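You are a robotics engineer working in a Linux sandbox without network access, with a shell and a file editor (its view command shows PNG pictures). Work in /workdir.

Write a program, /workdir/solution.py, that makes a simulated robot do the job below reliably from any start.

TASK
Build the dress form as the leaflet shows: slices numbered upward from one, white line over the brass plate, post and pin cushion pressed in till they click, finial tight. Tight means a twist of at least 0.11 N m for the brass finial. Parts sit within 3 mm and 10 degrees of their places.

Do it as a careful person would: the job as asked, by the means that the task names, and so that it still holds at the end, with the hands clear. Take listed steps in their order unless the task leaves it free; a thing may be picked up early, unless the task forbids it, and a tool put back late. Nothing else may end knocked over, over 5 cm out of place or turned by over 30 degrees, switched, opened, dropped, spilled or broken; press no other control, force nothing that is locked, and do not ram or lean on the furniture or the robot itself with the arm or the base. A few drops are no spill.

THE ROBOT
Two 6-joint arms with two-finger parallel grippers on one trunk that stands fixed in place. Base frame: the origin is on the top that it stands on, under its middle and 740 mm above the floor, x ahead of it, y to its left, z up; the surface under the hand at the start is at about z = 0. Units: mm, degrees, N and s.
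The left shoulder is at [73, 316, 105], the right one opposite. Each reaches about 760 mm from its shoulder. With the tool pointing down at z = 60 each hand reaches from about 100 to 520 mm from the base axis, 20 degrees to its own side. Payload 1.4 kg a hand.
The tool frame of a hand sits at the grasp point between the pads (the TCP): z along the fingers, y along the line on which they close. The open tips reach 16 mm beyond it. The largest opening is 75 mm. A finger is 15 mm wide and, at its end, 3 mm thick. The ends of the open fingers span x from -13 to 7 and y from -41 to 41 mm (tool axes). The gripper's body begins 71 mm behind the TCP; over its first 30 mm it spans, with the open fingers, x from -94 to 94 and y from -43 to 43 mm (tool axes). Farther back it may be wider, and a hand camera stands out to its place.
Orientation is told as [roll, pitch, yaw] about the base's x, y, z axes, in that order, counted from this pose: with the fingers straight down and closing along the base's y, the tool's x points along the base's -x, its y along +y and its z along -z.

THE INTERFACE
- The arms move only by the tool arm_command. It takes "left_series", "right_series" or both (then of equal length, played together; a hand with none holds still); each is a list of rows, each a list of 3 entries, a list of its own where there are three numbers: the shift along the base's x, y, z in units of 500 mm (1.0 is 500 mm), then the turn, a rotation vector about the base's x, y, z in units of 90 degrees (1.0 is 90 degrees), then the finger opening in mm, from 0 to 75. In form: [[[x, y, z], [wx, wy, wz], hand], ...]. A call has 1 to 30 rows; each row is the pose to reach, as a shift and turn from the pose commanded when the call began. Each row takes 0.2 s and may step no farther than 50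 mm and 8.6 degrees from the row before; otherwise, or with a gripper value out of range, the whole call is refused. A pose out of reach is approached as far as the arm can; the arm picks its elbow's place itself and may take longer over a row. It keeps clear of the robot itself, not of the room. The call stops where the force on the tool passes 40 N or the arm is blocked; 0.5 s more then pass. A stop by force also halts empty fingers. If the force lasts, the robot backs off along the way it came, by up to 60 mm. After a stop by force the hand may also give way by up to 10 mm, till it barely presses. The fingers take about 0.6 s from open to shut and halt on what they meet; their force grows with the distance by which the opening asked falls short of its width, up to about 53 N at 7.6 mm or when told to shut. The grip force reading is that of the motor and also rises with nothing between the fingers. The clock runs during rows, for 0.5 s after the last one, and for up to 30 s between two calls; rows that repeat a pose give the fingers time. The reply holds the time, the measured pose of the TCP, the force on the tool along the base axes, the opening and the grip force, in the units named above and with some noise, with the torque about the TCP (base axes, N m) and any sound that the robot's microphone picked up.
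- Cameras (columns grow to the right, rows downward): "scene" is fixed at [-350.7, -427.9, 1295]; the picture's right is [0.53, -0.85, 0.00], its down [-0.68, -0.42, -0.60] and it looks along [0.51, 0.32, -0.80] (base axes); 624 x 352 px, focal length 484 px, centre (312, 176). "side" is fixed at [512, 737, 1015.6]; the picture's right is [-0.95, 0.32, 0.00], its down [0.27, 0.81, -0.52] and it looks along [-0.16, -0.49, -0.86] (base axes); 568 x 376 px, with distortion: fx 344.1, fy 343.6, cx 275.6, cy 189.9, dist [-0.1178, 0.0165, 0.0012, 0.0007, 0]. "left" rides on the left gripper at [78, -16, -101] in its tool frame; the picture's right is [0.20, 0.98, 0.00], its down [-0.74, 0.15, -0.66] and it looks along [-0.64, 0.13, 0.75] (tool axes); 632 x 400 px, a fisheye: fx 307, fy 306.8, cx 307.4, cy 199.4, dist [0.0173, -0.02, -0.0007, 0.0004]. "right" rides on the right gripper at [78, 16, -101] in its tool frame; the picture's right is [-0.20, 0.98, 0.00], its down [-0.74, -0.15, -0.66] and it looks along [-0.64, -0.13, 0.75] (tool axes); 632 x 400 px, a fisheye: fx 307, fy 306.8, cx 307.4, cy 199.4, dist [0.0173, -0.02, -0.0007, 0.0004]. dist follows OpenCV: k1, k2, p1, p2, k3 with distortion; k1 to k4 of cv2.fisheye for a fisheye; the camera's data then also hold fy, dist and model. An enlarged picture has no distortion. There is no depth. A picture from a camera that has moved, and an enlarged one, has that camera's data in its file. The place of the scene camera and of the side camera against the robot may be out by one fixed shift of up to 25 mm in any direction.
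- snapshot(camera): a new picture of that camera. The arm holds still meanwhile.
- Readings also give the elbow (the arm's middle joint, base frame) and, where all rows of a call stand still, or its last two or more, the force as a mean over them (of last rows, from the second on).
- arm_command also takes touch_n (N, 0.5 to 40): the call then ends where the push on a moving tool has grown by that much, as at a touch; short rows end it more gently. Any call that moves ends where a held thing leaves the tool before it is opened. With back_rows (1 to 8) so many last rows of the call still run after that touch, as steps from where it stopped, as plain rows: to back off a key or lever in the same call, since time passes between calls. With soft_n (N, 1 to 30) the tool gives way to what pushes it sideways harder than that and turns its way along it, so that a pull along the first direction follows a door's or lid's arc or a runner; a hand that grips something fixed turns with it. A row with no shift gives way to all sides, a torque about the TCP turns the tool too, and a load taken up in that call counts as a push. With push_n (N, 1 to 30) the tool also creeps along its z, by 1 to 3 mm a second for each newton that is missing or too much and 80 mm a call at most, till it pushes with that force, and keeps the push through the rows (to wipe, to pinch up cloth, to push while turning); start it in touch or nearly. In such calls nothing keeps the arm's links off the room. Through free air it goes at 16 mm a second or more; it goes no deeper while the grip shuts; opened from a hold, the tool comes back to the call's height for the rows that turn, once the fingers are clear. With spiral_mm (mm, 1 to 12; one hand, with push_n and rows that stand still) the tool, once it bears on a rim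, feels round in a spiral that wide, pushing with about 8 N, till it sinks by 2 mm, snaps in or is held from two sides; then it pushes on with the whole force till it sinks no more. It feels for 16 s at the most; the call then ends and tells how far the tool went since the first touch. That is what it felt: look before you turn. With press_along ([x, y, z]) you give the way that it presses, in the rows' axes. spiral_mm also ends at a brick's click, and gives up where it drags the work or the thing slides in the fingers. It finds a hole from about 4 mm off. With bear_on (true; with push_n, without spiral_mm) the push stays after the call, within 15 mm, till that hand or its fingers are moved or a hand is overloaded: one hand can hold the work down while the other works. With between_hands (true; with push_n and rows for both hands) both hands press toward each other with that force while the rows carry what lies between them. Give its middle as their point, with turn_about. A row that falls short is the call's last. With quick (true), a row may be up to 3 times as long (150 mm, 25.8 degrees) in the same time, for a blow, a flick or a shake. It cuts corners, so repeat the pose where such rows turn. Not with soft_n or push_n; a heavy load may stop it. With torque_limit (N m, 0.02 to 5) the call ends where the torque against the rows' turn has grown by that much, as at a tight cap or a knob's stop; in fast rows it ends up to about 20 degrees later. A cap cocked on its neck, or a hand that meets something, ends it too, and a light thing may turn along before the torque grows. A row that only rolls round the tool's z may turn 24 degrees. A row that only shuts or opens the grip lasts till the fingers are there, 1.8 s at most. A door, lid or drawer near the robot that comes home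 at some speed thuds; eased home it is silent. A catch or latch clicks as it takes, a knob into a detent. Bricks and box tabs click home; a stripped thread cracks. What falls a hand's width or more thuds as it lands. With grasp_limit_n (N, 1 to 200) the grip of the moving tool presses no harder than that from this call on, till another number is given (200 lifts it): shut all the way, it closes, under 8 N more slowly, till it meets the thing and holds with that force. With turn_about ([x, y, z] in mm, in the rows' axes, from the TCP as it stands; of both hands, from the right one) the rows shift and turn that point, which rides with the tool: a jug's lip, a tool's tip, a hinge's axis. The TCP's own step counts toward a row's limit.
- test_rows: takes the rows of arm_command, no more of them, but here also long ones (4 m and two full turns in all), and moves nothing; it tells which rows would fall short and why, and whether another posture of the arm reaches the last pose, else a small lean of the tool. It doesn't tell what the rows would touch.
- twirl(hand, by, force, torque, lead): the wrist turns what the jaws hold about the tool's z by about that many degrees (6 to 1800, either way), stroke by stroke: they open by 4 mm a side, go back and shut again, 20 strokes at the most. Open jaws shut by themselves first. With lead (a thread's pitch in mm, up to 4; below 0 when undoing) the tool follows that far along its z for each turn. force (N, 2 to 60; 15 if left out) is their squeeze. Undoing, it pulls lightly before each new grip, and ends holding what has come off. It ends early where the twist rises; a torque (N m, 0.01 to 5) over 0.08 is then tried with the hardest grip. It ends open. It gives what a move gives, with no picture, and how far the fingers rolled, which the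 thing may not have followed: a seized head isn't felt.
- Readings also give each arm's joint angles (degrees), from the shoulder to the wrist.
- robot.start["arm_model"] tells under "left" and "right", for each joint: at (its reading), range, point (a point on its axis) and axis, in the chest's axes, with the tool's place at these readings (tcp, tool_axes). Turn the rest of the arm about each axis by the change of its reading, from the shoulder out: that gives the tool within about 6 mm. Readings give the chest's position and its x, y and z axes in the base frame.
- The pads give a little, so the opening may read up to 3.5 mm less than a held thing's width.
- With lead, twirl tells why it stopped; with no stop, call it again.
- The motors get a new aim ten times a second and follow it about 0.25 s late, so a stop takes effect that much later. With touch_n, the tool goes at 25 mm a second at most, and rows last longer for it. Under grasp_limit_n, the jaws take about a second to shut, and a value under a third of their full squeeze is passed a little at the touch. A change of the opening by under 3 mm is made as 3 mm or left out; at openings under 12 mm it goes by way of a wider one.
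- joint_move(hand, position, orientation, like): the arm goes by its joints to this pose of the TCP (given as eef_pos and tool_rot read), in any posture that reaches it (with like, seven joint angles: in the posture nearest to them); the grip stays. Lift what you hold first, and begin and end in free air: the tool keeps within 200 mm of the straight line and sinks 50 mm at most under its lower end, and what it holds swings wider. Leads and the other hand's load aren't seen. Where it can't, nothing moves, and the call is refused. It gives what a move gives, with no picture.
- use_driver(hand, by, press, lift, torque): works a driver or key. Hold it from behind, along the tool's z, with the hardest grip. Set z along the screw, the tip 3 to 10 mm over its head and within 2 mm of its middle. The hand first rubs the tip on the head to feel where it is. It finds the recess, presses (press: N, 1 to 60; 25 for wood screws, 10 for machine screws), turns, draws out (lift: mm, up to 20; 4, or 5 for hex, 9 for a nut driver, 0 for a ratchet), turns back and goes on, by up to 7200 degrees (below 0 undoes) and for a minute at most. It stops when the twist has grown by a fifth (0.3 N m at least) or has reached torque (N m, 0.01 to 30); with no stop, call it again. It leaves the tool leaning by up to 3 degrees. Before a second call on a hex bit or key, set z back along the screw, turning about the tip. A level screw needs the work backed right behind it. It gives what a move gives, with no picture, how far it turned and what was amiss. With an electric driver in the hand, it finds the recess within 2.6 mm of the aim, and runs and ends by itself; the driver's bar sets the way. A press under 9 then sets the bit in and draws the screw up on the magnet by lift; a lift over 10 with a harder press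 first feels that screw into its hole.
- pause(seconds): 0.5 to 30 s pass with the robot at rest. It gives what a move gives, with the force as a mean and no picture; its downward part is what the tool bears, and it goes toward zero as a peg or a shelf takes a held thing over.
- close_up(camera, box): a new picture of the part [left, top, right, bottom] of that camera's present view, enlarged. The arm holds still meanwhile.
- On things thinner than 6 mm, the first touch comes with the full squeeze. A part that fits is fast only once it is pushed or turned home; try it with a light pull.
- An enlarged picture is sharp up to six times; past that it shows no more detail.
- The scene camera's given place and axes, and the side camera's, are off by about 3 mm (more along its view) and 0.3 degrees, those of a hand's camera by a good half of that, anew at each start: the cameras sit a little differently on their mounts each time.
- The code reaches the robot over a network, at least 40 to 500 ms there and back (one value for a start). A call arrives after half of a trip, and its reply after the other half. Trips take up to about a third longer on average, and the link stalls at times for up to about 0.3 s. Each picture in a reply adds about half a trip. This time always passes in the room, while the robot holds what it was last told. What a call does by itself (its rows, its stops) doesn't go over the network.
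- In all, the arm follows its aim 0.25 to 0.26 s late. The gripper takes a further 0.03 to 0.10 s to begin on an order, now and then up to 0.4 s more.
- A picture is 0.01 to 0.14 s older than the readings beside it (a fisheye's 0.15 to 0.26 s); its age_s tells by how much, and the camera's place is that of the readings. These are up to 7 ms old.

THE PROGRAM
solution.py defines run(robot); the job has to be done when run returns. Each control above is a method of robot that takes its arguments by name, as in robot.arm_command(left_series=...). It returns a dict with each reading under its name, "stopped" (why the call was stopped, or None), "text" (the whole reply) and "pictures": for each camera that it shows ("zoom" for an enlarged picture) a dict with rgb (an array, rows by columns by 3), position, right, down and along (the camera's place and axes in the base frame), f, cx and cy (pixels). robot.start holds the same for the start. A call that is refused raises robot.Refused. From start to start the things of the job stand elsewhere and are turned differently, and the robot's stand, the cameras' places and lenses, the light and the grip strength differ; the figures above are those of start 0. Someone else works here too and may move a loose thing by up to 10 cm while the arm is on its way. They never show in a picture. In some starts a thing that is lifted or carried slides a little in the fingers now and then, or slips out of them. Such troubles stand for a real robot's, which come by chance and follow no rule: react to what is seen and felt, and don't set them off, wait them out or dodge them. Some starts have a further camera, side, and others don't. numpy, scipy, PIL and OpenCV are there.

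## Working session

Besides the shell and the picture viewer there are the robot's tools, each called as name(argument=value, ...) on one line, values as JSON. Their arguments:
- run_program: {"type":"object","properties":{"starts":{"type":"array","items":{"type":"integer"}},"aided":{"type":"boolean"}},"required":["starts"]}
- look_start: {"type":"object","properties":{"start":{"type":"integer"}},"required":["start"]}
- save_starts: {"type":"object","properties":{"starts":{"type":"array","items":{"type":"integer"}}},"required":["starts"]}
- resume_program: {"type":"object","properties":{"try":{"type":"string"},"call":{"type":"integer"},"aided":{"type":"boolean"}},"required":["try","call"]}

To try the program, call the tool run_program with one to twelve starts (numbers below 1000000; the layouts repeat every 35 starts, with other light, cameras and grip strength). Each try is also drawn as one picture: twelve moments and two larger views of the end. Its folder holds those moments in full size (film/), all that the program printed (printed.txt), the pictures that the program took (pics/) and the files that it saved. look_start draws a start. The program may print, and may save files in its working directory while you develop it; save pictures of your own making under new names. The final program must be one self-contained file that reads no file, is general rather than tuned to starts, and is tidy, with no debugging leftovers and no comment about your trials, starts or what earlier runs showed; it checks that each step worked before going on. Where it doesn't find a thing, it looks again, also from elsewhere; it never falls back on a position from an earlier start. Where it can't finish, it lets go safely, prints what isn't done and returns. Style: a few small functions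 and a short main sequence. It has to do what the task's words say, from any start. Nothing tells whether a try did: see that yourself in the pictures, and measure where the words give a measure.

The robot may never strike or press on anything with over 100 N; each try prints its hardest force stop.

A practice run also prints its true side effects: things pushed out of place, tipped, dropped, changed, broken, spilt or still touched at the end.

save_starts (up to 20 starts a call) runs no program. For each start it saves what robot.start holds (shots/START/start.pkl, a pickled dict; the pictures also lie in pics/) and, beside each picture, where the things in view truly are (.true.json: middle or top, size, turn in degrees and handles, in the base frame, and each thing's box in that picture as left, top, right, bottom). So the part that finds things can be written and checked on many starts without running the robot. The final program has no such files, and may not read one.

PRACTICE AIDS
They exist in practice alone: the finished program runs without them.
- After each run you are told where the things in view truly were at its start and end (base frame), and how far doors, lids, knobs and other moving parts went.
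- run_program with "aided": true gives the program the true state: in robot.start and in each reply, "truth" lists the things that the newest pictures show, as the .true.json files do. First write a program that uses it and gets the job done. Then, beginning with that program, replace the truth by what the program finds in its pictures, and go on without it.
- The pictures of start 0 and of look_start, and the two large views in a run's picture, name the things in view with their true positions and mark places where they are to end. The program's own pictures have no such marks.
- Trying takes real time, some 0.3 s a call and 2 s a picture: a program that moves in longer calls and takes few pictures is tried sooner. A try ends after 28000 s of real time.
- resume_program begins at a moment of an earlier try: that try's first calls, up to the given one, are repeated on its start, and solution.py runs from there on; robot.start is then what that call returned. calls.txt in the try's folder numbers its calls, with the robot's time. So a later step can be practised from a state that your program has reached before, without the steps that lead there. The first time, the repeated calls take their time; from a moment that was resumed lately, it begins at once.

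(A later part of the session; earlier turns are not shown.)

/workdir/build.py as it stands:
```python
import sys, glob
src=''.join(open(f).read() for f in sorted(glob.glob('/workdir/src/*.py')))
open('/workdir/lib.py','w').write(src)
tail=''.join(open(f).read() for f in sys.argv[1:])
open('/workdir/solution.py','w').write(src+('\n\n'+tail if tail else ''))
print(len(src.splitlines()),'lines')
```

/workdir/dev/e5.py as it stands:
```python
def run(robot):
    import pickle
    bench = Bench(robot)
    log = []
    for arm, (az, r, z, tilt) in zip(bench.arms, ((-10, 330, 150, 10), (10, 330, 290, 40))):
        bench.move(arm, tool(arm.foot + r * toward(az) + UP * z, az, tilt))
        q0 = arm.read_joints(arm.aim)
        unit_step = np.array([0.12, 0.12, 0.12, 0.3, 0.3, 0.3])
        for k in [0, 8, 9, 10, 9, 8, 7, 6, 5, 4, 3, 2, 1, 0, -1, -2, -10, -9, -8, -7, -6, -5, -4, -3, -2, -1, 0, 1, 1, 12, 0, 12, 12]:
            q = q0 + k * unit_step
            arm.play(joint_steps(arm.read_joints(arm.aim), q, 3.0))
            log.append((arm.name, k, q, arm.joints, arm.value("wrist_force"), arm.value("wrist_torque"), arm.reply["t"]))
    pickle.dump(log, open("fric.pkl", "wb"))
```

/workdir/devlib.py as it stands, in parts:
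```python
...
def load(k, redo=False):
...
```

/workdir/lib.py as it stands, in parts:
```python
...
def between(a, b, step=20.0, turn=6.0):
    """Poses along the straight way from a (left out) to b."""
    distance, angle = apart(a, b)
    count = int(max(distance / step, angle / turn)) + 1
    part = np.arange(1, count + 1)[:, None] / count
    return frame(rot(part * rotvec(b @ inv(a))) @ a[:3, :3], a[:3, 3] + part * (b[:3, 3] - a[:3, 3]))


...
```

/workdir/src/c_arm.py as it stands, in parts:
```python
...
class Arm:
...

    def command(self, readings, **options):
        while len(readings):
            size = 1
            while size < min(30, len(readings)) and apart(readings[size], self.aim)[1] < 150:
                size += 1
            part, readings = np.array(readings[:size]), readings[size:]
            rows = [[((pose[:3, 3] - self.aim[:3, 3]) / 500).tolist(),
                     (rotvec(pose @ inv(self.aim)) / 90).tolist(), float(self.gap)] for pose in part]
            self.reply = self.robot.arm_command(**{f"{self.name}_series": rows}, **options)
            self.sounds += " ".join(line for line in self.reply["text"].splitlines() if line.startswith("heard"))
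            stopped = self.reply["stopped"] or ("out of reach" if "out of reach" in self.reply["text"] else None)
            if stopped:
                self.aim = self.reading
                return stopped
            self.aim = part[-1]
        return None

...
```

run_program(starts=[0,2,5,8,12,16])

```text
start 0: the program crashed; ended at 28 s after 32 calls; force stops 0; side effects: none; picture: runs/022_start0/film.png
truly, at the start (base frame, mm): brass collar middle [584.0, 397.0, 5.0], turned -152.0 degrees; turned stem middle [600.0, -292.0, 15.0], turned 14.0 degrees; blue body slice middle [243.0, -68.0, 15.0], turned 54.0 degrees; pink body slice middle [332.0, 273.0, 15.0], turned -9.0 degrees; yellow body slice middle [367.0, -18.0, 15.0], turned 0.0 degrees; green body slice middle [367.0, 396.0, 15.0], turned 0.0 degrees; blue body slice middle [433.0, 593.0, 7.0], turned -63.0 degrees; pink body slice middle [508.0, -137.0, 15.0], turned 161.0 degrees; yellow body slice middle [136.0, 63.0, 7.0], turned 14.0 degrees; green body slice middle [367.0, 495.0, 15.0], turned 180.0 degrees; blue body slice middle [367.0, -120.0, 15.0], turned 0.0 degrees; pink body slice middle [142.0, 191.0, 7.0], turned -175.0 degrees; yellow body slice middle [262.0, -210.0, 15.0], turned 180.0 degrees; green body slice middle [463.0, 122.0, 7.0], turned 22.0 degrees; linen neck middle [324.0, -270.0, 14.0], turned 30.0 degrees; neck ring middle [457.0, 344.0, 12.0], turned -170.0 degrees
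truly, at the end (base frame, mm): brass collar middle [584.0, 397.0, 5.0], turned -152.0 degrees; turned stem middle [600.0, -292.0, 15.0], turned 14.0 degrees; blue body slice middle [243.0, -68.0, 15.0], turned 54.0 degrees; pink body slice middle [332.0, 273.0, 15.0], turned -9.0 degrees; yellow body slice middle [367.0, -18.0, 15.0], turned 0.0 degrees; green body slice middle [367.0, 396.0, 15.0], turned 0.0 degrees; blue body slice middle [433.0, 593.0, 7.0], turned -63.0 degrees; pink body slice middle [508.0, -137.0, 15.0], turned 161.0 degrees; yellow body slice middle [136.0, 63.0, 7.0], turned 14.0 degrees; green body slice middle [367.0, 495.0, 15.0], turned 180.0 degrees; blue body slice middle [367.0, -120.0, 15.0], turned 0.0 degrees; pink body slice middle [142.0, 191.0, 7.0], turned -175.0 degrees; yellow body slice middle [262.0, -210.0, 15.0], turned 180.0 degrees; green body slice middle [463.0, 122.0, 7.0], turned 22.0 degrees; linen neck middle [324.0, -270.0, 14.0], turned 30.0 degrees; neck ring middle [457.0, 344.0, 12.0], turned -170.0 degrees
Traceback (most recent call last):
  File "solution.py", line 1614, in run
    arm.play(joint_steps(arm.read_joints(arm.aim), q, 3.0))
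    ~~~~~~~~^^^^^^^^^^^^^^^^^^^^^^^^^^^^^^^^^^^^^^^^^^^^^^^
  File "solution.py", line 357, in play
    return self.command(poses + poses[-1:] * rest, **options) or (None if within.all() else "out of reach")
           ~~~~~~~~~~~~^^^^^^^^^^^^^^^^^^^^^^^^^^^^^^^^^^^^^^
  File "solution.py", line 367, in command
    self.reply = self.robot.arm_command(**{f"{self.name}_series": rows}, **options)
                 ~~~~~~~~~~~~~~~~~~~~~~^^^^^^^^^^^^^^^^^^^^^^^^^^^^^^^^^^^^^^^^^^^^
Refused: row 1 steps farther than a row can; nothing moved

start 2: the program crashed; ended at 32 s after 32 calls; force stops 0; side effects: none; picture: runs/022_start2/film.png
truly, at the start (base frame, mm): brass collar middle [428.0, 210.0, 5.0], turned -32.0 degrees; turned stem middle [282.0, 7.0, 23.0], turned 167.0 degrees; blue body slice middle [572.0, -140.0, 7.0], turned 120.0 degrees; pink body slice middle [190.0, 295.0, 11.0], turned -115.0 degrees; yellow body slice middle [127.0, 104.0, 7.0], turned 26.0 degrees; green body slice middle [367.0, 396.0, 15.0], turned 0.0 degrees; blue body slice middle [262.0, 489.0, 15.0], turned 0.0 degrees; pink body slice middle [407.0, -265.0, 13.0], turned -157.0 degrees; yellow body slice middle [187.0, -21.0, 11.0], turned 26.0 degrees; green body slice middle [367.0, 495.0, 15.0], turned -180.0 degrees; blue body slice middle [367.0, -120.0, 15.0], turned 0.0 degrees; pink body slice middle [192.0, 398.0, 12.0], turned 176.0 degrees; yellow body slice middle [262.0, -210.0, 15.0], turned 180.0 degrees; green body slice middle [450.0, 82.0, 7.0], turned 162.0 degrees; linen neck middle [203.0, -124.0, 14.0], turned -123.0 degrees; neck ring middle [359.0, 263.0, 12.0], turned -92.0 degrees
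truly, at the end (base frame, mm): brass collar middle [428.0, 210.0, 5.0], turned -32.0 degrees; turned stem middle [282.0, 7.0, 23.0], turned 167.0 degrees; blue body slice middle [572.0, -140.0, 7.0], turned 120.0 degrees; pink body slice middle [190.0, 295.0, 11.0], turned -115.0 degrees; yellow body slice middle [127.0, 104.0, 7.0], turned 26.0 degrees; green body slice middle [367.0, 396.0, 15.0], turned 0.0 degrees; blue body slice middle [262.0, 489.0, 15.0], turned 0.0 degrees; pink body slice middle [407.0, -265.0, 13.0], turned -157.0 degrees; yellow body slice middle [187.0, -21.0, 11.0], turned 26.0 degrees; green body slice middle [367.0, 495.0, 15.0], turned -180.0 degrees; blue body slice middle [367.0, -120.0, 15.0], turned 0.0 degrees; pink body slice middle [192.0, 398.0, 12.0], turned 176.0 degrees; yellow body slice middle [262.0, -210.0, 15.0], turned 180.0 degrees; green body slice middle [450.0, 82.0, 7.0], turned 162.0 degrees; linen neck middle [203.0, -124.0, 14.0], turned -123.0 degrees; neck ring middle [359.0, 263.0, 12.0], turned -92.0 degrees
Traceback (most recent call last):
  File "solution.py", line 1614, in run
    arm.play(joint_steps(arm.read_joints(arm.aim), q, 3.0))
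    ~~~~~~~~^^^^^^^^^^^^^^^^^^^^^^^^^^^^^^^^^^^^^^^^^^^^^^^
  File "solution.py", line 357, in play
    return self.command(poses + poses[-1:] * rest, **options) or (None if within.all() else "out of reach")
           ~~~~~~~~~~~~^^^^^^^^^^^^^^^^^^^^^^^^^^^^^^^^^^^^^^
  File "solution.py", line 367, in command
    self.reply = self.robot.arm_command(**{f"{self.name}_series": rows}, **options)
                 ~~~~~~~~~~~~~~~~~~~~~~^^^^^^^^^^^^^^^^^^^^^^^^^^^^^^^^^^^^^^^^^^^^
Refused: row 1 steps farther than a row can; nothing moved

start 5: the program crashed; ended at 29 s after 32 calls; force stops 0; side effects: none; picture: runs/022_start5/film.png
truly, at the start (base frame, mm): brass collar middle [187.0, 503.0, 5.0], turned 0.0 degrees; turned stem middle [121.0, 393.0, 15.0], turned 34.0 degrees; blue body slice middle [247.0, 180.0, 15.0], turned -45.0 degrees; pink body slice middle [464.0, 492.0, 7.0], turned 7.0 degrees; yellow body slice middle [308.0, 294.0, 15.0], turned 67.0 degrees; green body slice middle [367.0, 696.0, 15.0], turned 0.0 degrees; blue body slice middle [108.0, 872.0, 7.0], turned 52.0 degrees; pink body slice middle [519.0, 157.0, 13.0], turned -130.0 degrees; yellow body slice middle [461.0, 350.0, 11.0], turned -77.0 degrees; green body slice middle [367.0, 795.0, 15.0], turned 180.0 degrees; blue body slice middle [367.0, 180.0, 15.0], turned 0.0 degrees; pink body slice middle [244.0, 697.0, 15.0], turned 59.0 degrees; yellow body slice middle [262.0, 90.0, 15.0], turned 180.0 degrees; green body slice middle [398.0, 597.0, 15.0], turned 0.0 degrees; linen neck middle [248.0, -27.0, 9.0], turned -152.0 degrees; neck ring middle [341.0, 892.0, 4.0], turned -24.0 degrees
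truly, at the end (base frame, mm): brass collar middle [187.0, 503.0, 5.0], turned 0.0 degrees; turned stem middle [121.0, 393.0, 15.0], turned 34.0 degrees; blue body slice middle [247.0, 180.0, 15.0], turned -45.0 degrees; pink body slice middle [464.0, 492.0, 7.0], turned 7.0 degrees; yellow body slice middle [308.0, 294.0, 15.0], turned 67.0 degrees; green body slice middle [367.0, 696.0, 15.0], turned 0.0 degrees; blue body slice middle [108.0, 872.0, 7.0], turned 52.0 degrees; pink body slice middle [519.0, 157.0, 13.0], turned -130.0 degrees; yellow body slice middle [461.0, 350.0, 11.0], turned -77.0 degrees; green body slice middle [367.0, 795.0, 15.0], turned 180.0 degrees; blue body slice middle [367.0, 180.0, 15.0], turned 0.0 degrees; pink body slice middle [244.0, 697.0, 15.0], turned 59.0 degrees; yellow body slice middle [262.0, 90.0, 15.0], turned 180.0 degrees; green body slice middle [398.0, 597.0, 15.0], turned 0.0 degrees; linen neck middle [248.0, -27.0, 9.0], turned -152.0 degrees; neck ring middle [341.0, 892.0, 4.0], turned -24.0 degrees
Traceback (most recent call last):
  File "solution.py", line 1614, in run
    arm.play(joint_steps(arm.read_joints(arm.aim), q, 3.0))
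    ~~~~~~~~^^^^^^^^^^^^^^^^^^^^^^^^^^^^^^^^^^^^^^^^^^^^^^^
  File "solution.py", line 357, in play
    return self.command(poses + poses[-1:] * rest, **options) or (None if within.all() else "out of reach")
           ~~~~~~~~~~~~^^^^^^^^^^^^^^^^^^^^^^^^^^^^^^^^^^^^^^
  File "solution.py", line 367, in command
    self.reply = self.robot.arm_command(**{f"{self.name}_series": rows}, **options)
                 ~~~~~~~~~~~~~~~~~~~~~~^^^^^^^^^^^^^^^^^^^^^^^^^^^^^^^^^^^^^^^^^^^^
Refused: row 1 steps farther than a row can; nothing moved

start 8: the program crashed; ended at 31 s after 32 calls; force stops 0; side effects: none; picture: runs/022_start8/film.png
truly, at the start (base frame, mm): brass collar middle [625.0, 427.0, 5.0], turned 140.0 degrees; turned stem middle [543.0, -125.0, 17.0], turned -142.0 degrees; blue body slice middle [183.0, -130.0, 11.0], turned 157.0 degrees; pink body slice middle [185.0, 531.0, 11.0], turned -139.0 degrees; yellow body slice middle [319.0, -6.0, 15.0], turned 0.0 degrees; green body slice middle [367.0, 396.0, 15.0], turned 0.0 degrees; blue body slice middle [366.0, 606.0, 7.0], turned 152.0 degrees; pink body slice middle [457.0, 32.0, 14.0], turned 71.0 degrees; yellow body slice middle [143.0, 80.0, 7.0], turned -109.0 degrees; green body slice middle [367.0, 495.0, 15.0], turned 180.0 degrees; blue body slice middle [367.0, -120.0, 15.0], turned 0.0 degrees; pink body slice middle [181.0, 193.0, 7.0], turned -155.0 degrees; yellow body slice middle [262.0, -210.0, 15.0], turned -180.0 degrees; green body slice middle [462.0, 156.0, 7.0], turned 35.0 degrees; linen neck middle [637.0, -95.0, 9.0], turned 117.0 degrees; neck ring middle [539.0, 583.0, 4.0], turned 43.0 degrees
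truly, at the end (base frame, mm): brass collar middle [625.0, 427.0, 5.0], turned 140.0 degrees; turned stem middle [543.0, -125.0, 17.0], turned -142.0 degrees; blue body slice middle [183.0, -130.0, 11.0], turned 157.0 degrees; pink body slice middle [185.0, 531.0, 11.0], turned -139.0 degrees; yellow body slice middle [319.0, -6.0, 15.0], turned 0.0 degrees; green body slice middle [367.0, 396.0, 15.0], turned 0.0 degrees; blue body slice middle [366.0, 606.0, 7.0], turned 152.0 degrees; pink body slice middle [457.0, 32.0, 14.0], turned 71.0 degrees; yellow body slice middle [143.0, 80.0, 7.0], turned -109.0 degrees; green body slice middle [367.0, 495.0, 15.0], turned 180.0 degrees; blue body slice middle [367.0, -120.0, 15.0], turned 0.0 degrees; pink body slice middle [181.0, 193.0, 7.0], turned -155.0 degrees; yellow body slice middle [262.0, -210.0, 15.0], turned -180.0 degrees; green body slice middle [462.0, 156.0, 7.0], turned 35.0 degrees; linen neck middle [637.0, -95.0, 9.0], turned 117.0 degrees; neck ring middle [539.0, 583.0, 4.0], turned 43.0 degrees
Traceback (most recent call last):
  File "solution.py", line 1614, in run
    arm.play(joint_steps(arm.read_joints(arm.aim), q, 3.0))
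    ~~~~~~~~^^^^^^^^^^^^^^^^^^^^^^^^^^^^^^^^^^^^^^^^^^^^^^^
  File "solution.py", line 357, in play
    return self.command(poses + poses[-1:] * rest, **options) or (None if within.all() else "out of reach")
           ~~~~~~~~~~~~^^^^^^^^^^^^^^^^^^^^^^^^^^^^^^^^^^^^^^
  File "solution.py", line 367, in command
    self.reply = self.robot.arm_command(**{f"{self.name}_series": rows}, **options)
                 ~~~~~~~~~~~~~~~~~~~~~~^^^^^^^^^^^^^^^^^^^^^^^^^^^^^^^^^^^^^^^^^^^^
Refused: row 1 steps farther than a row can; nothing moved

start 12: the program crashed; ended at 32 s after 32 calls; force stops 0; side effects: none; picture: runs/022_start12/film.png
truly, at the start (base frame, mm): brass collar middle [372.0, 101.0, 13.0], turned 21.0 degrees; turned stem middle [545.0, -160.0, 17.0], turned -50.0 degrees; blue body slice middle [245.0, -19.0, 15.0], turned -177.0 degrees; pink body slice middle [207.0, 406.0, 14.0], turned -129.0 degrees; yellow body slice middle [242.0, 73.0, 15.0], turned -87.0 degrees; green body slice middle [367.0, 496.0, 15.0], turned 0.0 degrees; blue body slice middle [262.0, 590.0, 15.0], turned 0.0 degrees; pink body slice middle [169.0, 138.0, 7.0], turned -82.0 degrees; yellow body slice middle [362.0, -132.0, 15.0], turned 115.0 degrees; green body slice middle [367.0, 595.0, 15.0], turned 180.0 degrees; blue body slice middle [367.0, -20.0, 15.0], turned 0.0 degrees; pink body slice middle [152.0, 223.0, 7.0], turned -14.0 degrees; yellow body slice middle [262.0, -110.0, 15.0], turned 180.0 degrees; green body slice middle [446.0, 141.0, 13.0], turned 81.0 degrees; linen neck middle [62.0, 102.0, 9.0], turned 57.0 degrees; neck ring middle [443.0, 346.0, 11.0], turned -130.0 degrees
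truly, at the end (base frame, mm): brass collar middle [372.0, 101.0, 13.0], turned 21.0 degrees; turned stem middle [545.0, -160.0, 17.0], turned -50.0 degrees; blue body slice middle [245.0, -19.0, 15.0], turned -177.0 degrees; pink body slice middle [207.0, 406.0, 14.0], turned -129.0 degrees; yellow body slice middle [242.0, 73.0, 15.0], turned -87.0 degrees; green body slice middle [367.0, 496.0, 15.0], turned 0.0 degrees; blue body slice middle [262.0, 590.0, 15.0], turned 0.0 degrees; pink body slice middle [169.0, 138.0, 7.0], turned -82.0 degrees; yellow body slice middle [362.0, -132.0, 15.0], turned 115.0 degrees; green body slice middle [367.0, 595.0, 15.0], turned 180.0 degrees; blue body slice middle [367.0, -20.0, 15.0], turned 0.0 degrees; pink body slice middle [152.0, 223.0, 7.0], turned -14.0 degrees; yellow body slice middle [262.0, -110.0, 15.0], turned 180.0 degrees; green body slice middle [446.0, 141.0, 13.0], turned 81.0 degrees; linen neck middle [62.0, 102.0, 9.0], turned 57.0 degrees; neck ring middle [443.0, 346.0, 11.0], turned -130.0 degrees
Traceback (most recent call last):
  File "solution.py", line 1614, in run
    arm.play(joint_steps(arm.read_joints(arm.aim), q, 3.0))
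    ~~~~~~~~^^^^^^^^^^^^^^^^^^^^^^^^^^^^^^^^^^^^^^^^^^^^^^^
  File "solution.py", line 357, in play
    return self.command(poses + poses[-1:] * rest, **options) or (None if within.all() else "out of reach")
           ~~~~~~~~~~~~^^^^^^^^^^^^^^^^^^^^^^^^^^^^^^^^^^^^^^
  File "solution.py", line 367, in command
    self.reply = self.robot.arm_command(**{f"{self.name}_series": rows}, **options)
                 ~~~~~~~~~~~~~~~~~~~~~~^^^^^^^^^^^^^^^^^^^^^^^^^^^^^^^^^^^^^^^^^^^^
Refused: row 1 steps farther than a row can; nothing moved

start 16: the program crashed; ended at 27 s after 32 calls; force stops 0; side effects: none; picture: runs/022_start16/film.png
truly, at the start (base frame, mm): brass collar middle [189.0, 510.0, 5.0], turned 22.0 degrees; turned stem middle [463.0, 149.0, 23.0], turned 113.0 degrees; blue body slice middle [148.0, 419.0, 7.0], turned 123.0 degrees; pink body slice middle [451.0, 372.0, 7.0], turned -178.0 degrees; yellow body slice middle [454.0, 489.0, 7.0], turned 167.0 degrees; green body slice middle [367.0, 696.0, 15.0], turned 0.0 degrees; blue body slice middle [37.0, 725.0, 7.0], turned 15.0 degrees; pink body slice middle [393.0, 19.0, 11.0], turned 115.0 degrees; yellow body slice middle [252.0, 191.0, 15.0], turned -85.0 degrees; green body slice middle [367.0, 795.0, 15.0], turned 180.0 degrees; blue body slice middle [367.0, 180.0, 15.0], turned 0.0 degrees; pink body slice middle [222.0, 686.0, 15.0], turned -18.0 degrees; yellow body slice middle [262.0, 90.0, 15.0], turned -180.0 degrees; green body slice middle [367.0, 610.0, 15.0], turned -165.0 degrees; linen neck middle [627.0, 137.0, 9.0], turned 121.0 degrees; neck ring middle [325.0, 897.0, 4.0], turned -165.0 degrees
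truly, at the end (base frame, mm): brass collar middle [189.0, 510.0, 5.0], turned 22.0 degrees; turned stem middle [463.0, 149.0, 23.0], turned 113.0 degrees; blue body slice middle [148.0, 419.0, 7.0], turned 123.0 degrees; pink body slice middle [451.0, 372.0, 7.0], turned -178.0 degrees; yellow body slice middle [454.0, 489.0, 7.0], turned 167.0 degrees; green body slice middle [367.0, 696.0, 15.0], turned 0.0 degrees; blue body slice middle [37.0, 725.0, 7.0], turned 15.0 degrees; pink body slice middle [393.0, 19.0, 11.0], turned 115.0 degrees; yellow body slice middle [252.0, 191.0, 15.0], turned -85.0 degrees; green body slice middle [367.0, 795.0, 15.0], turned 180.0 degrees; blue body slice middle [367.0, 180.0, 15.0], turned 0.0 degrees; pink body slice middle [222.0, 686.0, 15.0], turned -18.0 degrees; yellow body slice middle [262.0, 90.0, 15.0], turned -180.0 degrees; green body slice middle [367.0, 610.0, 15.0], turned -165.0 degrees; linen neck middle [627.0, 137.0, 9.0], turned 121.0 degrees; neck ring middle [325.0, 897.0, 4.0], turned -165.0 degrees
Traceback (most recent call last):
  File "solution.py", line 1614, in run
    arm.play(joint_steps(arm.read_joints(arm.aim), q, 3.0))
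    ~~~~~~~~^^^^^^^^^^^^^^^^^^^^^^^^^^^^^^^^^^^^^^^^^^^^^^^
  File "solution.py", line 357, in play
    return self.command(poses + poses[-1:] * rest, **options) or (None if within.all() else "out of reach")
           ~~~~~~~~~~~~^^^^^^^^^^^^^^^^^^^^^^^^^^^^^^^^^^^^^^
  File "solution.py", line 367, in command
    self.reply = self.robot.arm_command(**{f"{self.name}_series": rows}, **options)
                 ~~~~~~~~~~~~~~~~~~~~~~^^^^^^^^^^^^^^^^^^^^^^^^^^^^^^^^^^^^^^^^^^^^
Refused: row 1 steps farther than a row can; nothing moved
```

```bash
cd /workdir && python3 - <<'EOF'
p='src/c_arm.py'; s=open(p).read()
s=s.replace('''    def command(self, readings, **options):
        while len(readings):''','''    def command(self, readings, **options):
        readings = [pose for a, b in zip([self.aim] + readings, readings) for pose in between(a, b, 48, 8.3)]
        while len(readings):''')
open(p,'w').write(s)
EOF
cat > dev/guard.py <<'EOF'


_run = run


def run(robot):
    import traceback
    try:
        _run(robot)
    except Exception as e:
        open("crash.txt", "w").write(traceback.format_exc())
        print("CRASH", repr(e)[:200])
EOF
python3 build.py dev/e5.py dev/guard.py; export OMP_NUM_THREADS=1 OPENBLAS_NUM_THREADS=1; python3 mock.py
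```

```text
1602 lines
calls 68
```

run_program(starts=[0,5,8,12])

```text
start 0: the program ran to its end; ended at 60 s after 68 calls; force stops 0; side effects: none; picture: runs/023_start0/film.png
truly, at the start (base frame, mm): brass collar middle [584.0, 397.0, 5.0], turned -152.0 degrees; turned stem middle [600.0, -292.0, 15.0], turned 14.0 degrees; blue body slice middle [243.0, -68.0, 15.0], turned 54.0 degrees; pink body slice middle [332.0, 273.0, 15.0], turned -9.0 degrees; yellow body slice middle [367.0, -18.0, 15.0], turned 0.0 degrees; green body slice middle [367.0, 396.0, 15.0], turned 0.0 degrees; blue body slice middle [433.0, 593.0, 7.0], turned -63.0 degrees; pink body slice middle [508.0, -137.0, 15.0], turned 161.0 degrees; yellow body slice middle [136.0, 63.0, 7.0], turned 14.0 degrees; green body slice middle [367.0, 495.0, 15.0], turned 180.0 degrees; blue body slice middle [367.0, -120.0, 15.0], turned 0.0 degrees; pink body slice middle [142.0, 191.0, 7.0], turned -175.0 degrees; yellow body slice middle [262.0, -210.0, 15.0], turned 180.0 degrees; green body slice middle [463.0, 122.0, 7.0], turned 22.0 degrees; linen neck middle [324.0, -270.0, 14.0], turned 30.0 degrees; neck ring middle [457.0, 344.0, 12.0], turned -170.0 degrees
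truly, at the end (base frame, mm): brass collar middle [584.0, 397.0, 5.0], turned -152.0 degrees; turned stem middle [600.0, -292.0, 15.0], turned 14.0 degrees; blue body slice middle [243.0, -68.0, 15.0], turned 54.0 degrees; pink body slice middle [332.0, 273.0, 15.0], turned -9.0 degrees; yellow body slice middle [367.0, -18.0, 15.0], turned 0.0 degrees; green body slice middle [367.0, 396.0, 15.0], turned 0.0 degrees; blue body slice middle [433.0, 593.0, 7.0], turned -63.0 degrees; pink body slice middle [508.0, -137.0, 15.0], turned 161.0 degrees; yellow body slice middle [136.0, 63.0, 7.0], turned 14.0 degrees; green body slice middle [367.0, 495.0, 15.0], turned 180.0 degrees; blue body slice middle [367.0, -120.0, 15.0], turned 0.0 degrees; pink body slice middle [142.0, 191.0, 7.0], turned -175.0 degrees; yellow body slice middle [262.0, -210.0, 15.0], turned 180.0 degrees; green body slice middle [463.0, 122.0, 7.0], turned 22.0 degrees; linen neck middle [324.0, -270.0, 14.0], turned 30.0 degrees; neck ring middle [457.0, 344.0, 12.0], turned -170.0 degrees

start 5: the program ran to its end; ended at 62 s after 68 calls; force stops 0; side effects: none; picture: runs/023_start5/film.png
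truly, at the start (base frame, mm): brass collar middle [187.0, 503.0, 5.0], turned 0.0 degrees; turned stem middle [121.0, 393.0, 15.0], turned 34.0 degrees; blue body slice middle [247.0, 180.0, 15.0], turned -45.0 degrees; pink body slice middle [464.0, 492.0, 7.0], turned 7.0 degrees; yellow body slice middle [308.0, 294.0, 15.0], turned 67.0 degrees; green body slice middle [367.0, 696.0, 15.0], turned 0.0 degrees; blue body slice middle [108.0, 872.0, 7.0], turned 52.0 degrees; pink body slice middle [519.0, 157.0, 13.0], turned -130.0 degrees; yellow body slice middle [461.0, 350.0, 11.0], turned -77.0 degrees; green body slice middle [367.0, 795.0, 15.0], turned 180.0 degrees; blue body slice middle [367.0, 180.0, 15.0], turned 0.0 degrees; pink body slice middle [244.0, 697.0, 15.0], turned 59.0 degrees; yellow body slice middle [262.0, 90.0, 15.0], turned 180.0 degrees; green body slice middle [398.0, 597.0, 15.0], turned 0.0 degrees; linen neck middle [248.0, -27.0, 9.0], turned -152.0 degrees; neck ring middle [341.0, 892.0, 4.0], turned -24.0 degrees
truly, at the end (base frame, mm): brass collar middle [187.0, 503.0, 5.0], turned 0.0 degrees; turned stem middle [121.0, 393.0, 15.0], turned 34.0 degrees; blue body slice middle [247.0, 180.0, 15.0], turned -45.0 degrees; pink body slice middle [464.0, 492.0, 7.0], turned 7.0 degrees; yellow body slice middle [308.0, 294.0, 15.0], turned 67.0 degrees; green body slice middle [367.0, 696.0, 15.0], turned 0.0 degrees; blue body slice middle [108.0, 872.0, 7.0], turned 52.0 degrees; pink body slice middle [519.0, 157.0, 13.0], turned -130.0 degrees; yellow body slice middle [461.0, 350.0, 11.0], turned -77.0 degrees; green body slice middle [367.0, 795.0, 15.0], turned 180.0 degrees; blue body slice middle [367.0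, 180.0, 15.0], turned 0.0 degrees; pink body slice middle [244.0, 697.0, 15.0], turned 59.0 degrees; yellow body slice middle [262.0, 90.0, 15.0], turned 180.0 degrees; green body slice middle [398.0, 597.0, 15.0], turned 0.0 degrees; linen neck middle [248.0, -27.0, 9.0], turned -152.0 degrees; neck ring middle [341.0, 892.0, 4.0], turned -24.0 degrees

start 8: the program ran to its end; ended at 67 s after 68 calls; force stops 0; side effects: none; picture: runs/023_start8/film.png
truly, at the start (base frame, mm): brass collar middle [625.0, 427.0, 5.0], turned 140.0 degrees; turned stem middle [543.0, -125.0, 17.0], turned -142.0 degrees; blue body slice middle [183.0, -130.0, 11.0], turned 157.0 degrees; pink body slice middle [185.0, 531.0, 11.0], turned -139.0 degrees; yellow body slice middle [319.0, -6.0, 15.0], turned 0.0 degrees; green body slice middle [367.0, 396.0, 15.0], turned 0.0 degrees; blue body slice middle [366.0, 606.0, 7.0], turned 152.0 degrees; pink body slice middle [457.0, 32.0, 14.0], turned 71.0 degrees; yellow body slice middle [143.0, 80.0, 7.0], turned -109.0 degrees; green body slice middle [367.0, 495.0, 15.0], turned 180.0 degrees; blue body slice middle [367.0, -120.0, 15.0], turned 0.0 degrees; pink body slice middle [181.0, 193.0, 7.0], turned -155.0 degrees; yellow body slice middle [262.0, -210.0, 15.0], turned -180.0 degrees; green body slice middle [462.0, 156.0, 7.0], turned 35.0 degrees; linen neck middle [637.0, -95.0, 9.0], turned 117.0 degrees; neck ring middle [539.0, 583.0, 4.0], turned 43.0 degrees
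truly, at the end (base frame, mm): brass collar middle [625.0, 427.0, 5.0], turned 140.0 degrees; turned stem middle [543.0, -125.0, 17.0], turned -142.0 degrees; blue body slice middle [183.0, -130.0, 11.0], turned 157.0 degrees; pink body slice middle [185.0, 531.0, 11.0], turned -139.0 degrees; yellow body slice middle [319.0, -6.0, 15.0], turned 0.0 degrees; green body slice middle [367.0, 396.0, 15.0], turned 0.0 degrees; blue body slice middle [366.0, 606.0, 7.0], turned 152.0 degrees; pink body slice middle [457.0, 32.0, 14.0], turned 71.0 degrees; yellow body slice middle [143.0, 80.0, 7.0], turned -109.0 degrees; green body slice middle [367.0, 495.0, 15.0], turned 180.0 degrees; blue body slice middle [367.0, -120.0, 15.0], turned 0.0 degrees; pink body slice middle [181.0, 193.0, 7.0], turned -155.0 degrees; yellow body slice middle [262.0, -210.0, 15.0], turned -180.0 degrees; green body slice middle [462.0, 156.0, 7.0], turned 35.0 degrees; linen neck middle [637.0, -95.0, 9.0], turned 117.0 degrees; neck ring middle [539.0, 583.0, 4.0], turned 43.0 degrees

start 12: the program ran to its end; ended at 70 s after 68 calls; force stops 0; side effects: none; picture: runs/023_start12/film.png
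truly, at the start (base frame, mm): brass collar middle [372.0, 101.0, 13.0], turned 21.0 degrees; turned stem middle [545.0, -160.0, 17.0], turned -50.0 degrees; blue body slice middle [245.0, -19.0, 15.0], turned -177.0 degrees; pink body slice middle [207.0, 406.0, 14.0], turned -129.0 degrees; yellow body slice middle [242.0, 73.0, 15.0], turned -87.0 degrees; green body slice middle [367.0, 496.0, 15.0], turned 0.0 degrees; blue body slice middle [262.0, 590.0, 15.0], turned 0.0 degrees; pink body slice middle [169.0, 138.0, 7.0], turned -82.0 degrees; yellow body slice middle [362.0, -132.0, 15.0], turned 115.0 degrees; green body slice middle [367.0, 595.0, 15.0], turned 180.0 degrees; blue body slice middle [367.0, -20.0, 15.0], turned 0.0 degrees; pink body slice middle [152.0, 223.0, 7.0], turned -14.0 degrees; yellow body slice middle [262.0, -110.0, 15.0], turned 180.0 degrees; green body slice middle [446.0, 141.0, 13.0], turned 81.0 degrees; linen neck middle [62.0, 102.0, 9.0], turned 57.0 degrees; neck ring middle [443.0, 346.0, 11.0], turned -130.0 degrees
truly, at the end (base frame, mm): brass collar middle [372.0, 101.0, 13.0], turned 21.0 degrees; turned stem middle [545.0, -160.0, 17.0], turned -50.0 degrees; blue body slice middle [245.0, -19.0, 15.0], turned -177.0 degrees; pink body slice middle [207.0, 406.0, 14.0], turned -129.0 degrees; yellow body slice middle [242.0, 73.0, 15.0], turned -87.0 degrees; green body slice middle [367.0, 496.0, 15.0], turned 0.0 degrees; blue body slice middle [262.0, 590.0, 15.0], turned 0.0 degrees; pink body slice middle [169.0, 138.0, 7.0], turned -82.0 degrees; yellow body slice middle [362.0, -132.0, 15.0], turned 115.0 degrees; green body slice middle [367.0, 595.0, 15.0], turned 180.0 degrees; blue body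 slice middle [367.0, -20.0, 15.0], turned 0.0 degrees; pink body slice middle [152.0, 223.0, 7.0], turned -14.0 degrees; yellow body slice middle [262.0, -110.0, 15.0], turned 180.0 degrees; green body slice middle [446.0, 141.0, 13.0], turned 81.0 degrees; linen neck middle [62.0, 102.0, 9.0], turned 57.0 degrees; neck ring middle [443.0, 346.0, 11.0], turned -130.0 degrees
```

```bash
cd /workdir && cat > t8.py <<'EOF'
import pickle, numpy as np, sys
np.set_printoptions(suppress=True,precision=2,linewidth=200)
try:
    import matplotlib; matplotlib.use('Agg'); import matplotlib.pyplot as plt
except Exception as e: plt=None; print('no mpl')
for k in (0,5,8,12):
    L=pickle.load(open(f'runs/023_start{k}/fric.pkl','rb'))
    for n in ('left','right'):
        l=[x for x in L if x[0]==n]; c=np.array([x[2] for x in l]); r=np.array([x[3] for x in l]); F=np.array([x[4] for x in l]); T=np.array([x[5] for x in l])
        e=c-r; up=e[[1,2,3,27,28,29,31]]; dn=e[[13,14,15,16,30]]
        print(k,n,'half',(up.mean(0)-dn.mean(0))/2,'bias',(up.mean(0)+dn.mean(0))/2,'sd',up.std(0),'F',F[[1,2,3,27,29]].mean(0),F[13:17].mean(0),'Tz',T[[1,2,3,27,29],2].mean().round(2),T[13:17,2].mean().round(2))
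        if k==0 and n=='left':
            for x,ee in zip(l,e): print(x[1],ee,x[4])
EOF
python3 t8.py
```

```text
no mpl
0 left half [0.16 0.36 0.06 0.36 0.18 0.29] bias [ 0.11 -0.05  0.06 -0.14 -0.   -0.12] sd [0.11 0.13 0.15 0.08 0.12 0.12] F [-0.64  0.32 -0.2 ] [ 0.83 -0.12  0.18] Tz -0.01 0.01
0 [-0.09  0.33 -0.35 -0.09  0.03  0.19] [-0.5  0.   0.7]
8 [0.36 0.51 0.17 0.16 0.15 0.22] [-1.2 -0.1  0.1]
9 [ 0.31  0.39 -0.19  0.13 -0.05  0.08] [-1.6  1.7 -1.7]
10 [ 0.1   0.38 -0.01  0.22  0.36  0.41] [ 0.2 -0.7  0.4]
9 [ 0.04  0.07 -0.11 -0.11  0.07  0.05] [ 0.   0.1 -1.3]
8 [ 0.02 -0.02 -0.15 -0.12 -0.22  0.05] [0.8 0.1 0.8]
7 [-0.06 -0.1  -0.08 -0.03 -0.15 -0.29] [ 0.7 -0.3  1. ]
6 [-0.11 -0.2  -0.03 -0.4  -0.22 -0.26] [ 2.2 -0.5  1.5]
5 [-0.09 -0.28 -0.03 -0.45 -0.32 -0.4 ] [-0.2  0.1 -1.6]
4 [ 0.02 -0.41  0.07 -0.54 -0.29 -0.33] [-2.8  0.5 -1.4]
3 [ 0.08 -0.3  -0.17 -0.25 -0.29 -0.51] [ 0.6 -0.1 -0.8]
2 [-0.2  -0.24 -0.23 -0.26 -0.09 -0.06] [ 1.2 -0.2  0.7]
1 [-0.   -0.44 -0.12 -0.4  -0.3  -0.37] [-0.1 -0.8 -1.9]
0 [-0.05 -0.47  0.21 -0.64 -0.17 -0.45] [ 0.9 -0.3  0. ]
-1 [-0.2  -0.38  0.04 -0.5  -0.14 -0.52] [ 1.7 -0.9  1.8]
-2 [-0.15 -0.27 -0.11 -0.3  -0.06 -0.39] [ 0.8  0.3 -0.2]
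-10 [ 0.04 -0.53  0.05 -0.74 -0.27 -0.13] [-0.1  0.4 -0.9]
-9 [ 0.06 -0.34  0.28 -0.41 -0.06  0.17] [0.1 0.3 0.4]
-8 [ 0.04 -0.05  0.05 -0.03  0.24  0.12] [ 1.9 -1.   0.8]
-7 [ 0.36 -0.1   0.01  0.14 -0.07  0.04] [-0.8  0.3 -0.3]
-6 [ 0.19  0.01  0.2   0.09  0.32 -0.05] [ 0.1 -0.8  1. ]
-5 [ 0.38  0.14  0.05  0.18  0.14 -0.02] [2.4 0.2 1. ]
-4 [ 0.4   0.19 -0.04  0.06  0.08  0.09] [0.3 0.3 0.5]
-3 [ 0.13  0.31 -0.1   0.35  0.49 -0.01] [0.3 0.8 0.5]
-2 [0.34 0.08 0.11 0.22 0.26 0.2 ] [-1.6  0.1 -0.9]
-1 [0.27 0.05 0.19 0.32 0.28 0.1 ] [-0.6 -0.4  1. ]
0 [ 0.3   0.    0.41  0.19  0.3  -0.  ] [-0.3  0.  -0.5]
1 [0.23 0.14 0.16 0.34 0.18 0.19] [-0.4  0.2  0.8]
1 [0.26 0.13 0.2  0.31 0.18 0.16] [0.2 0.2 0.5]
12 [ 0.47  0.2   0.32  0.25  0.22 -0.02] [-0.2  0.5 -0.6]
0 [ 0.14 -0.4  -0.15 -0.35 -0.29 -0.54] [-1.   0.2 -2.2]
12 [0.17 0.37 0.19 0.13 0.24 0.18] [0.5 0.2 1.1]
12 [0.2  0.36 0.18 0.15 0.24 0.14] [-0.7 -0.2  0.9]
0 right half [0.16 0.26 0.09 0.35 0.19 0.26] bias [ 0.05 -0.03 -0.03 -0.12  0.03 -0.02] sd [0.15 0.19 0.16 0.23 0.15 0.17] F [-0.78 -0.14 -0.62] [0.2  0.05 0.4 ] Tz -0.03 -0.0
5 left half [0.2  0.31 0.08 0.29 0.24 0.16] bias [-0.08  0.01 -0.02 -0.01  0.03  0.07] sd [0.11 0.07 0.2  0.21 0.1  0.22] F [-0.14 -0.08 -0.08] [-0.35 -0.15 -0.25] Tz -0.01 0.02
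5 right half [ 0.07  0.31 -0.05  0.31  0.28  0.26] bias [-0.11 -0.03 -0.07  0.11  0.17  0.13] sd [0.19 0.19 0.47 0.19 0.2  0.11] F [-0.66  0.1  -0.3 ] [ 0.05 -0.38  0.05] Tz 0.0 0.02
8 left half [0.15 0.22 0.19 0.22 0.26 0.27] bias [-0.   -0.2   0.27 -0.23 -0.04 -0.09] sd [0.13 0.14 0.14 0.11 0.13 0.13] F [-0.04 -0.1   0.04] [ 0.98 -0.75  0.42] Tz -0.01 -0.0
8 right half [0.11 0.23 0.11 0.28 0.27 0.24] bias [ 0.07  0.06 -0.07  0.03 -0.08  0.01] sd [0.14 0.19 0.3  0.16 0.16 0.1 ] F [ 0.04 -0.2  -0.06] [ 0.88 -0.05  0.28] Tz -0.02 0.01
12 left half [0.15 0.3  0.13 0.25 0.18 0.19] bias [ 0.12 -0.16  0.14 -0.16 -0.03 -0.12] sd [0.12 0.13 0.21 0.21 0.12 0.13] F [ 0.12 -0.04  0.02] [ 0.93 -0.05  0.5 ] Tz -0.02 0.0
12 right half [0.13 0.17 0.11 0.35 0.2  0.31] bias [-0.09 -0.11  0.09 -0.26  0.14  0.06] sd [0.08 0.11 0.25 0.24 0.13 0.13] F [-0.02 -0.2   0.26] [ 0.5   0.5  -0.47] Tz -0.01 0.0
```

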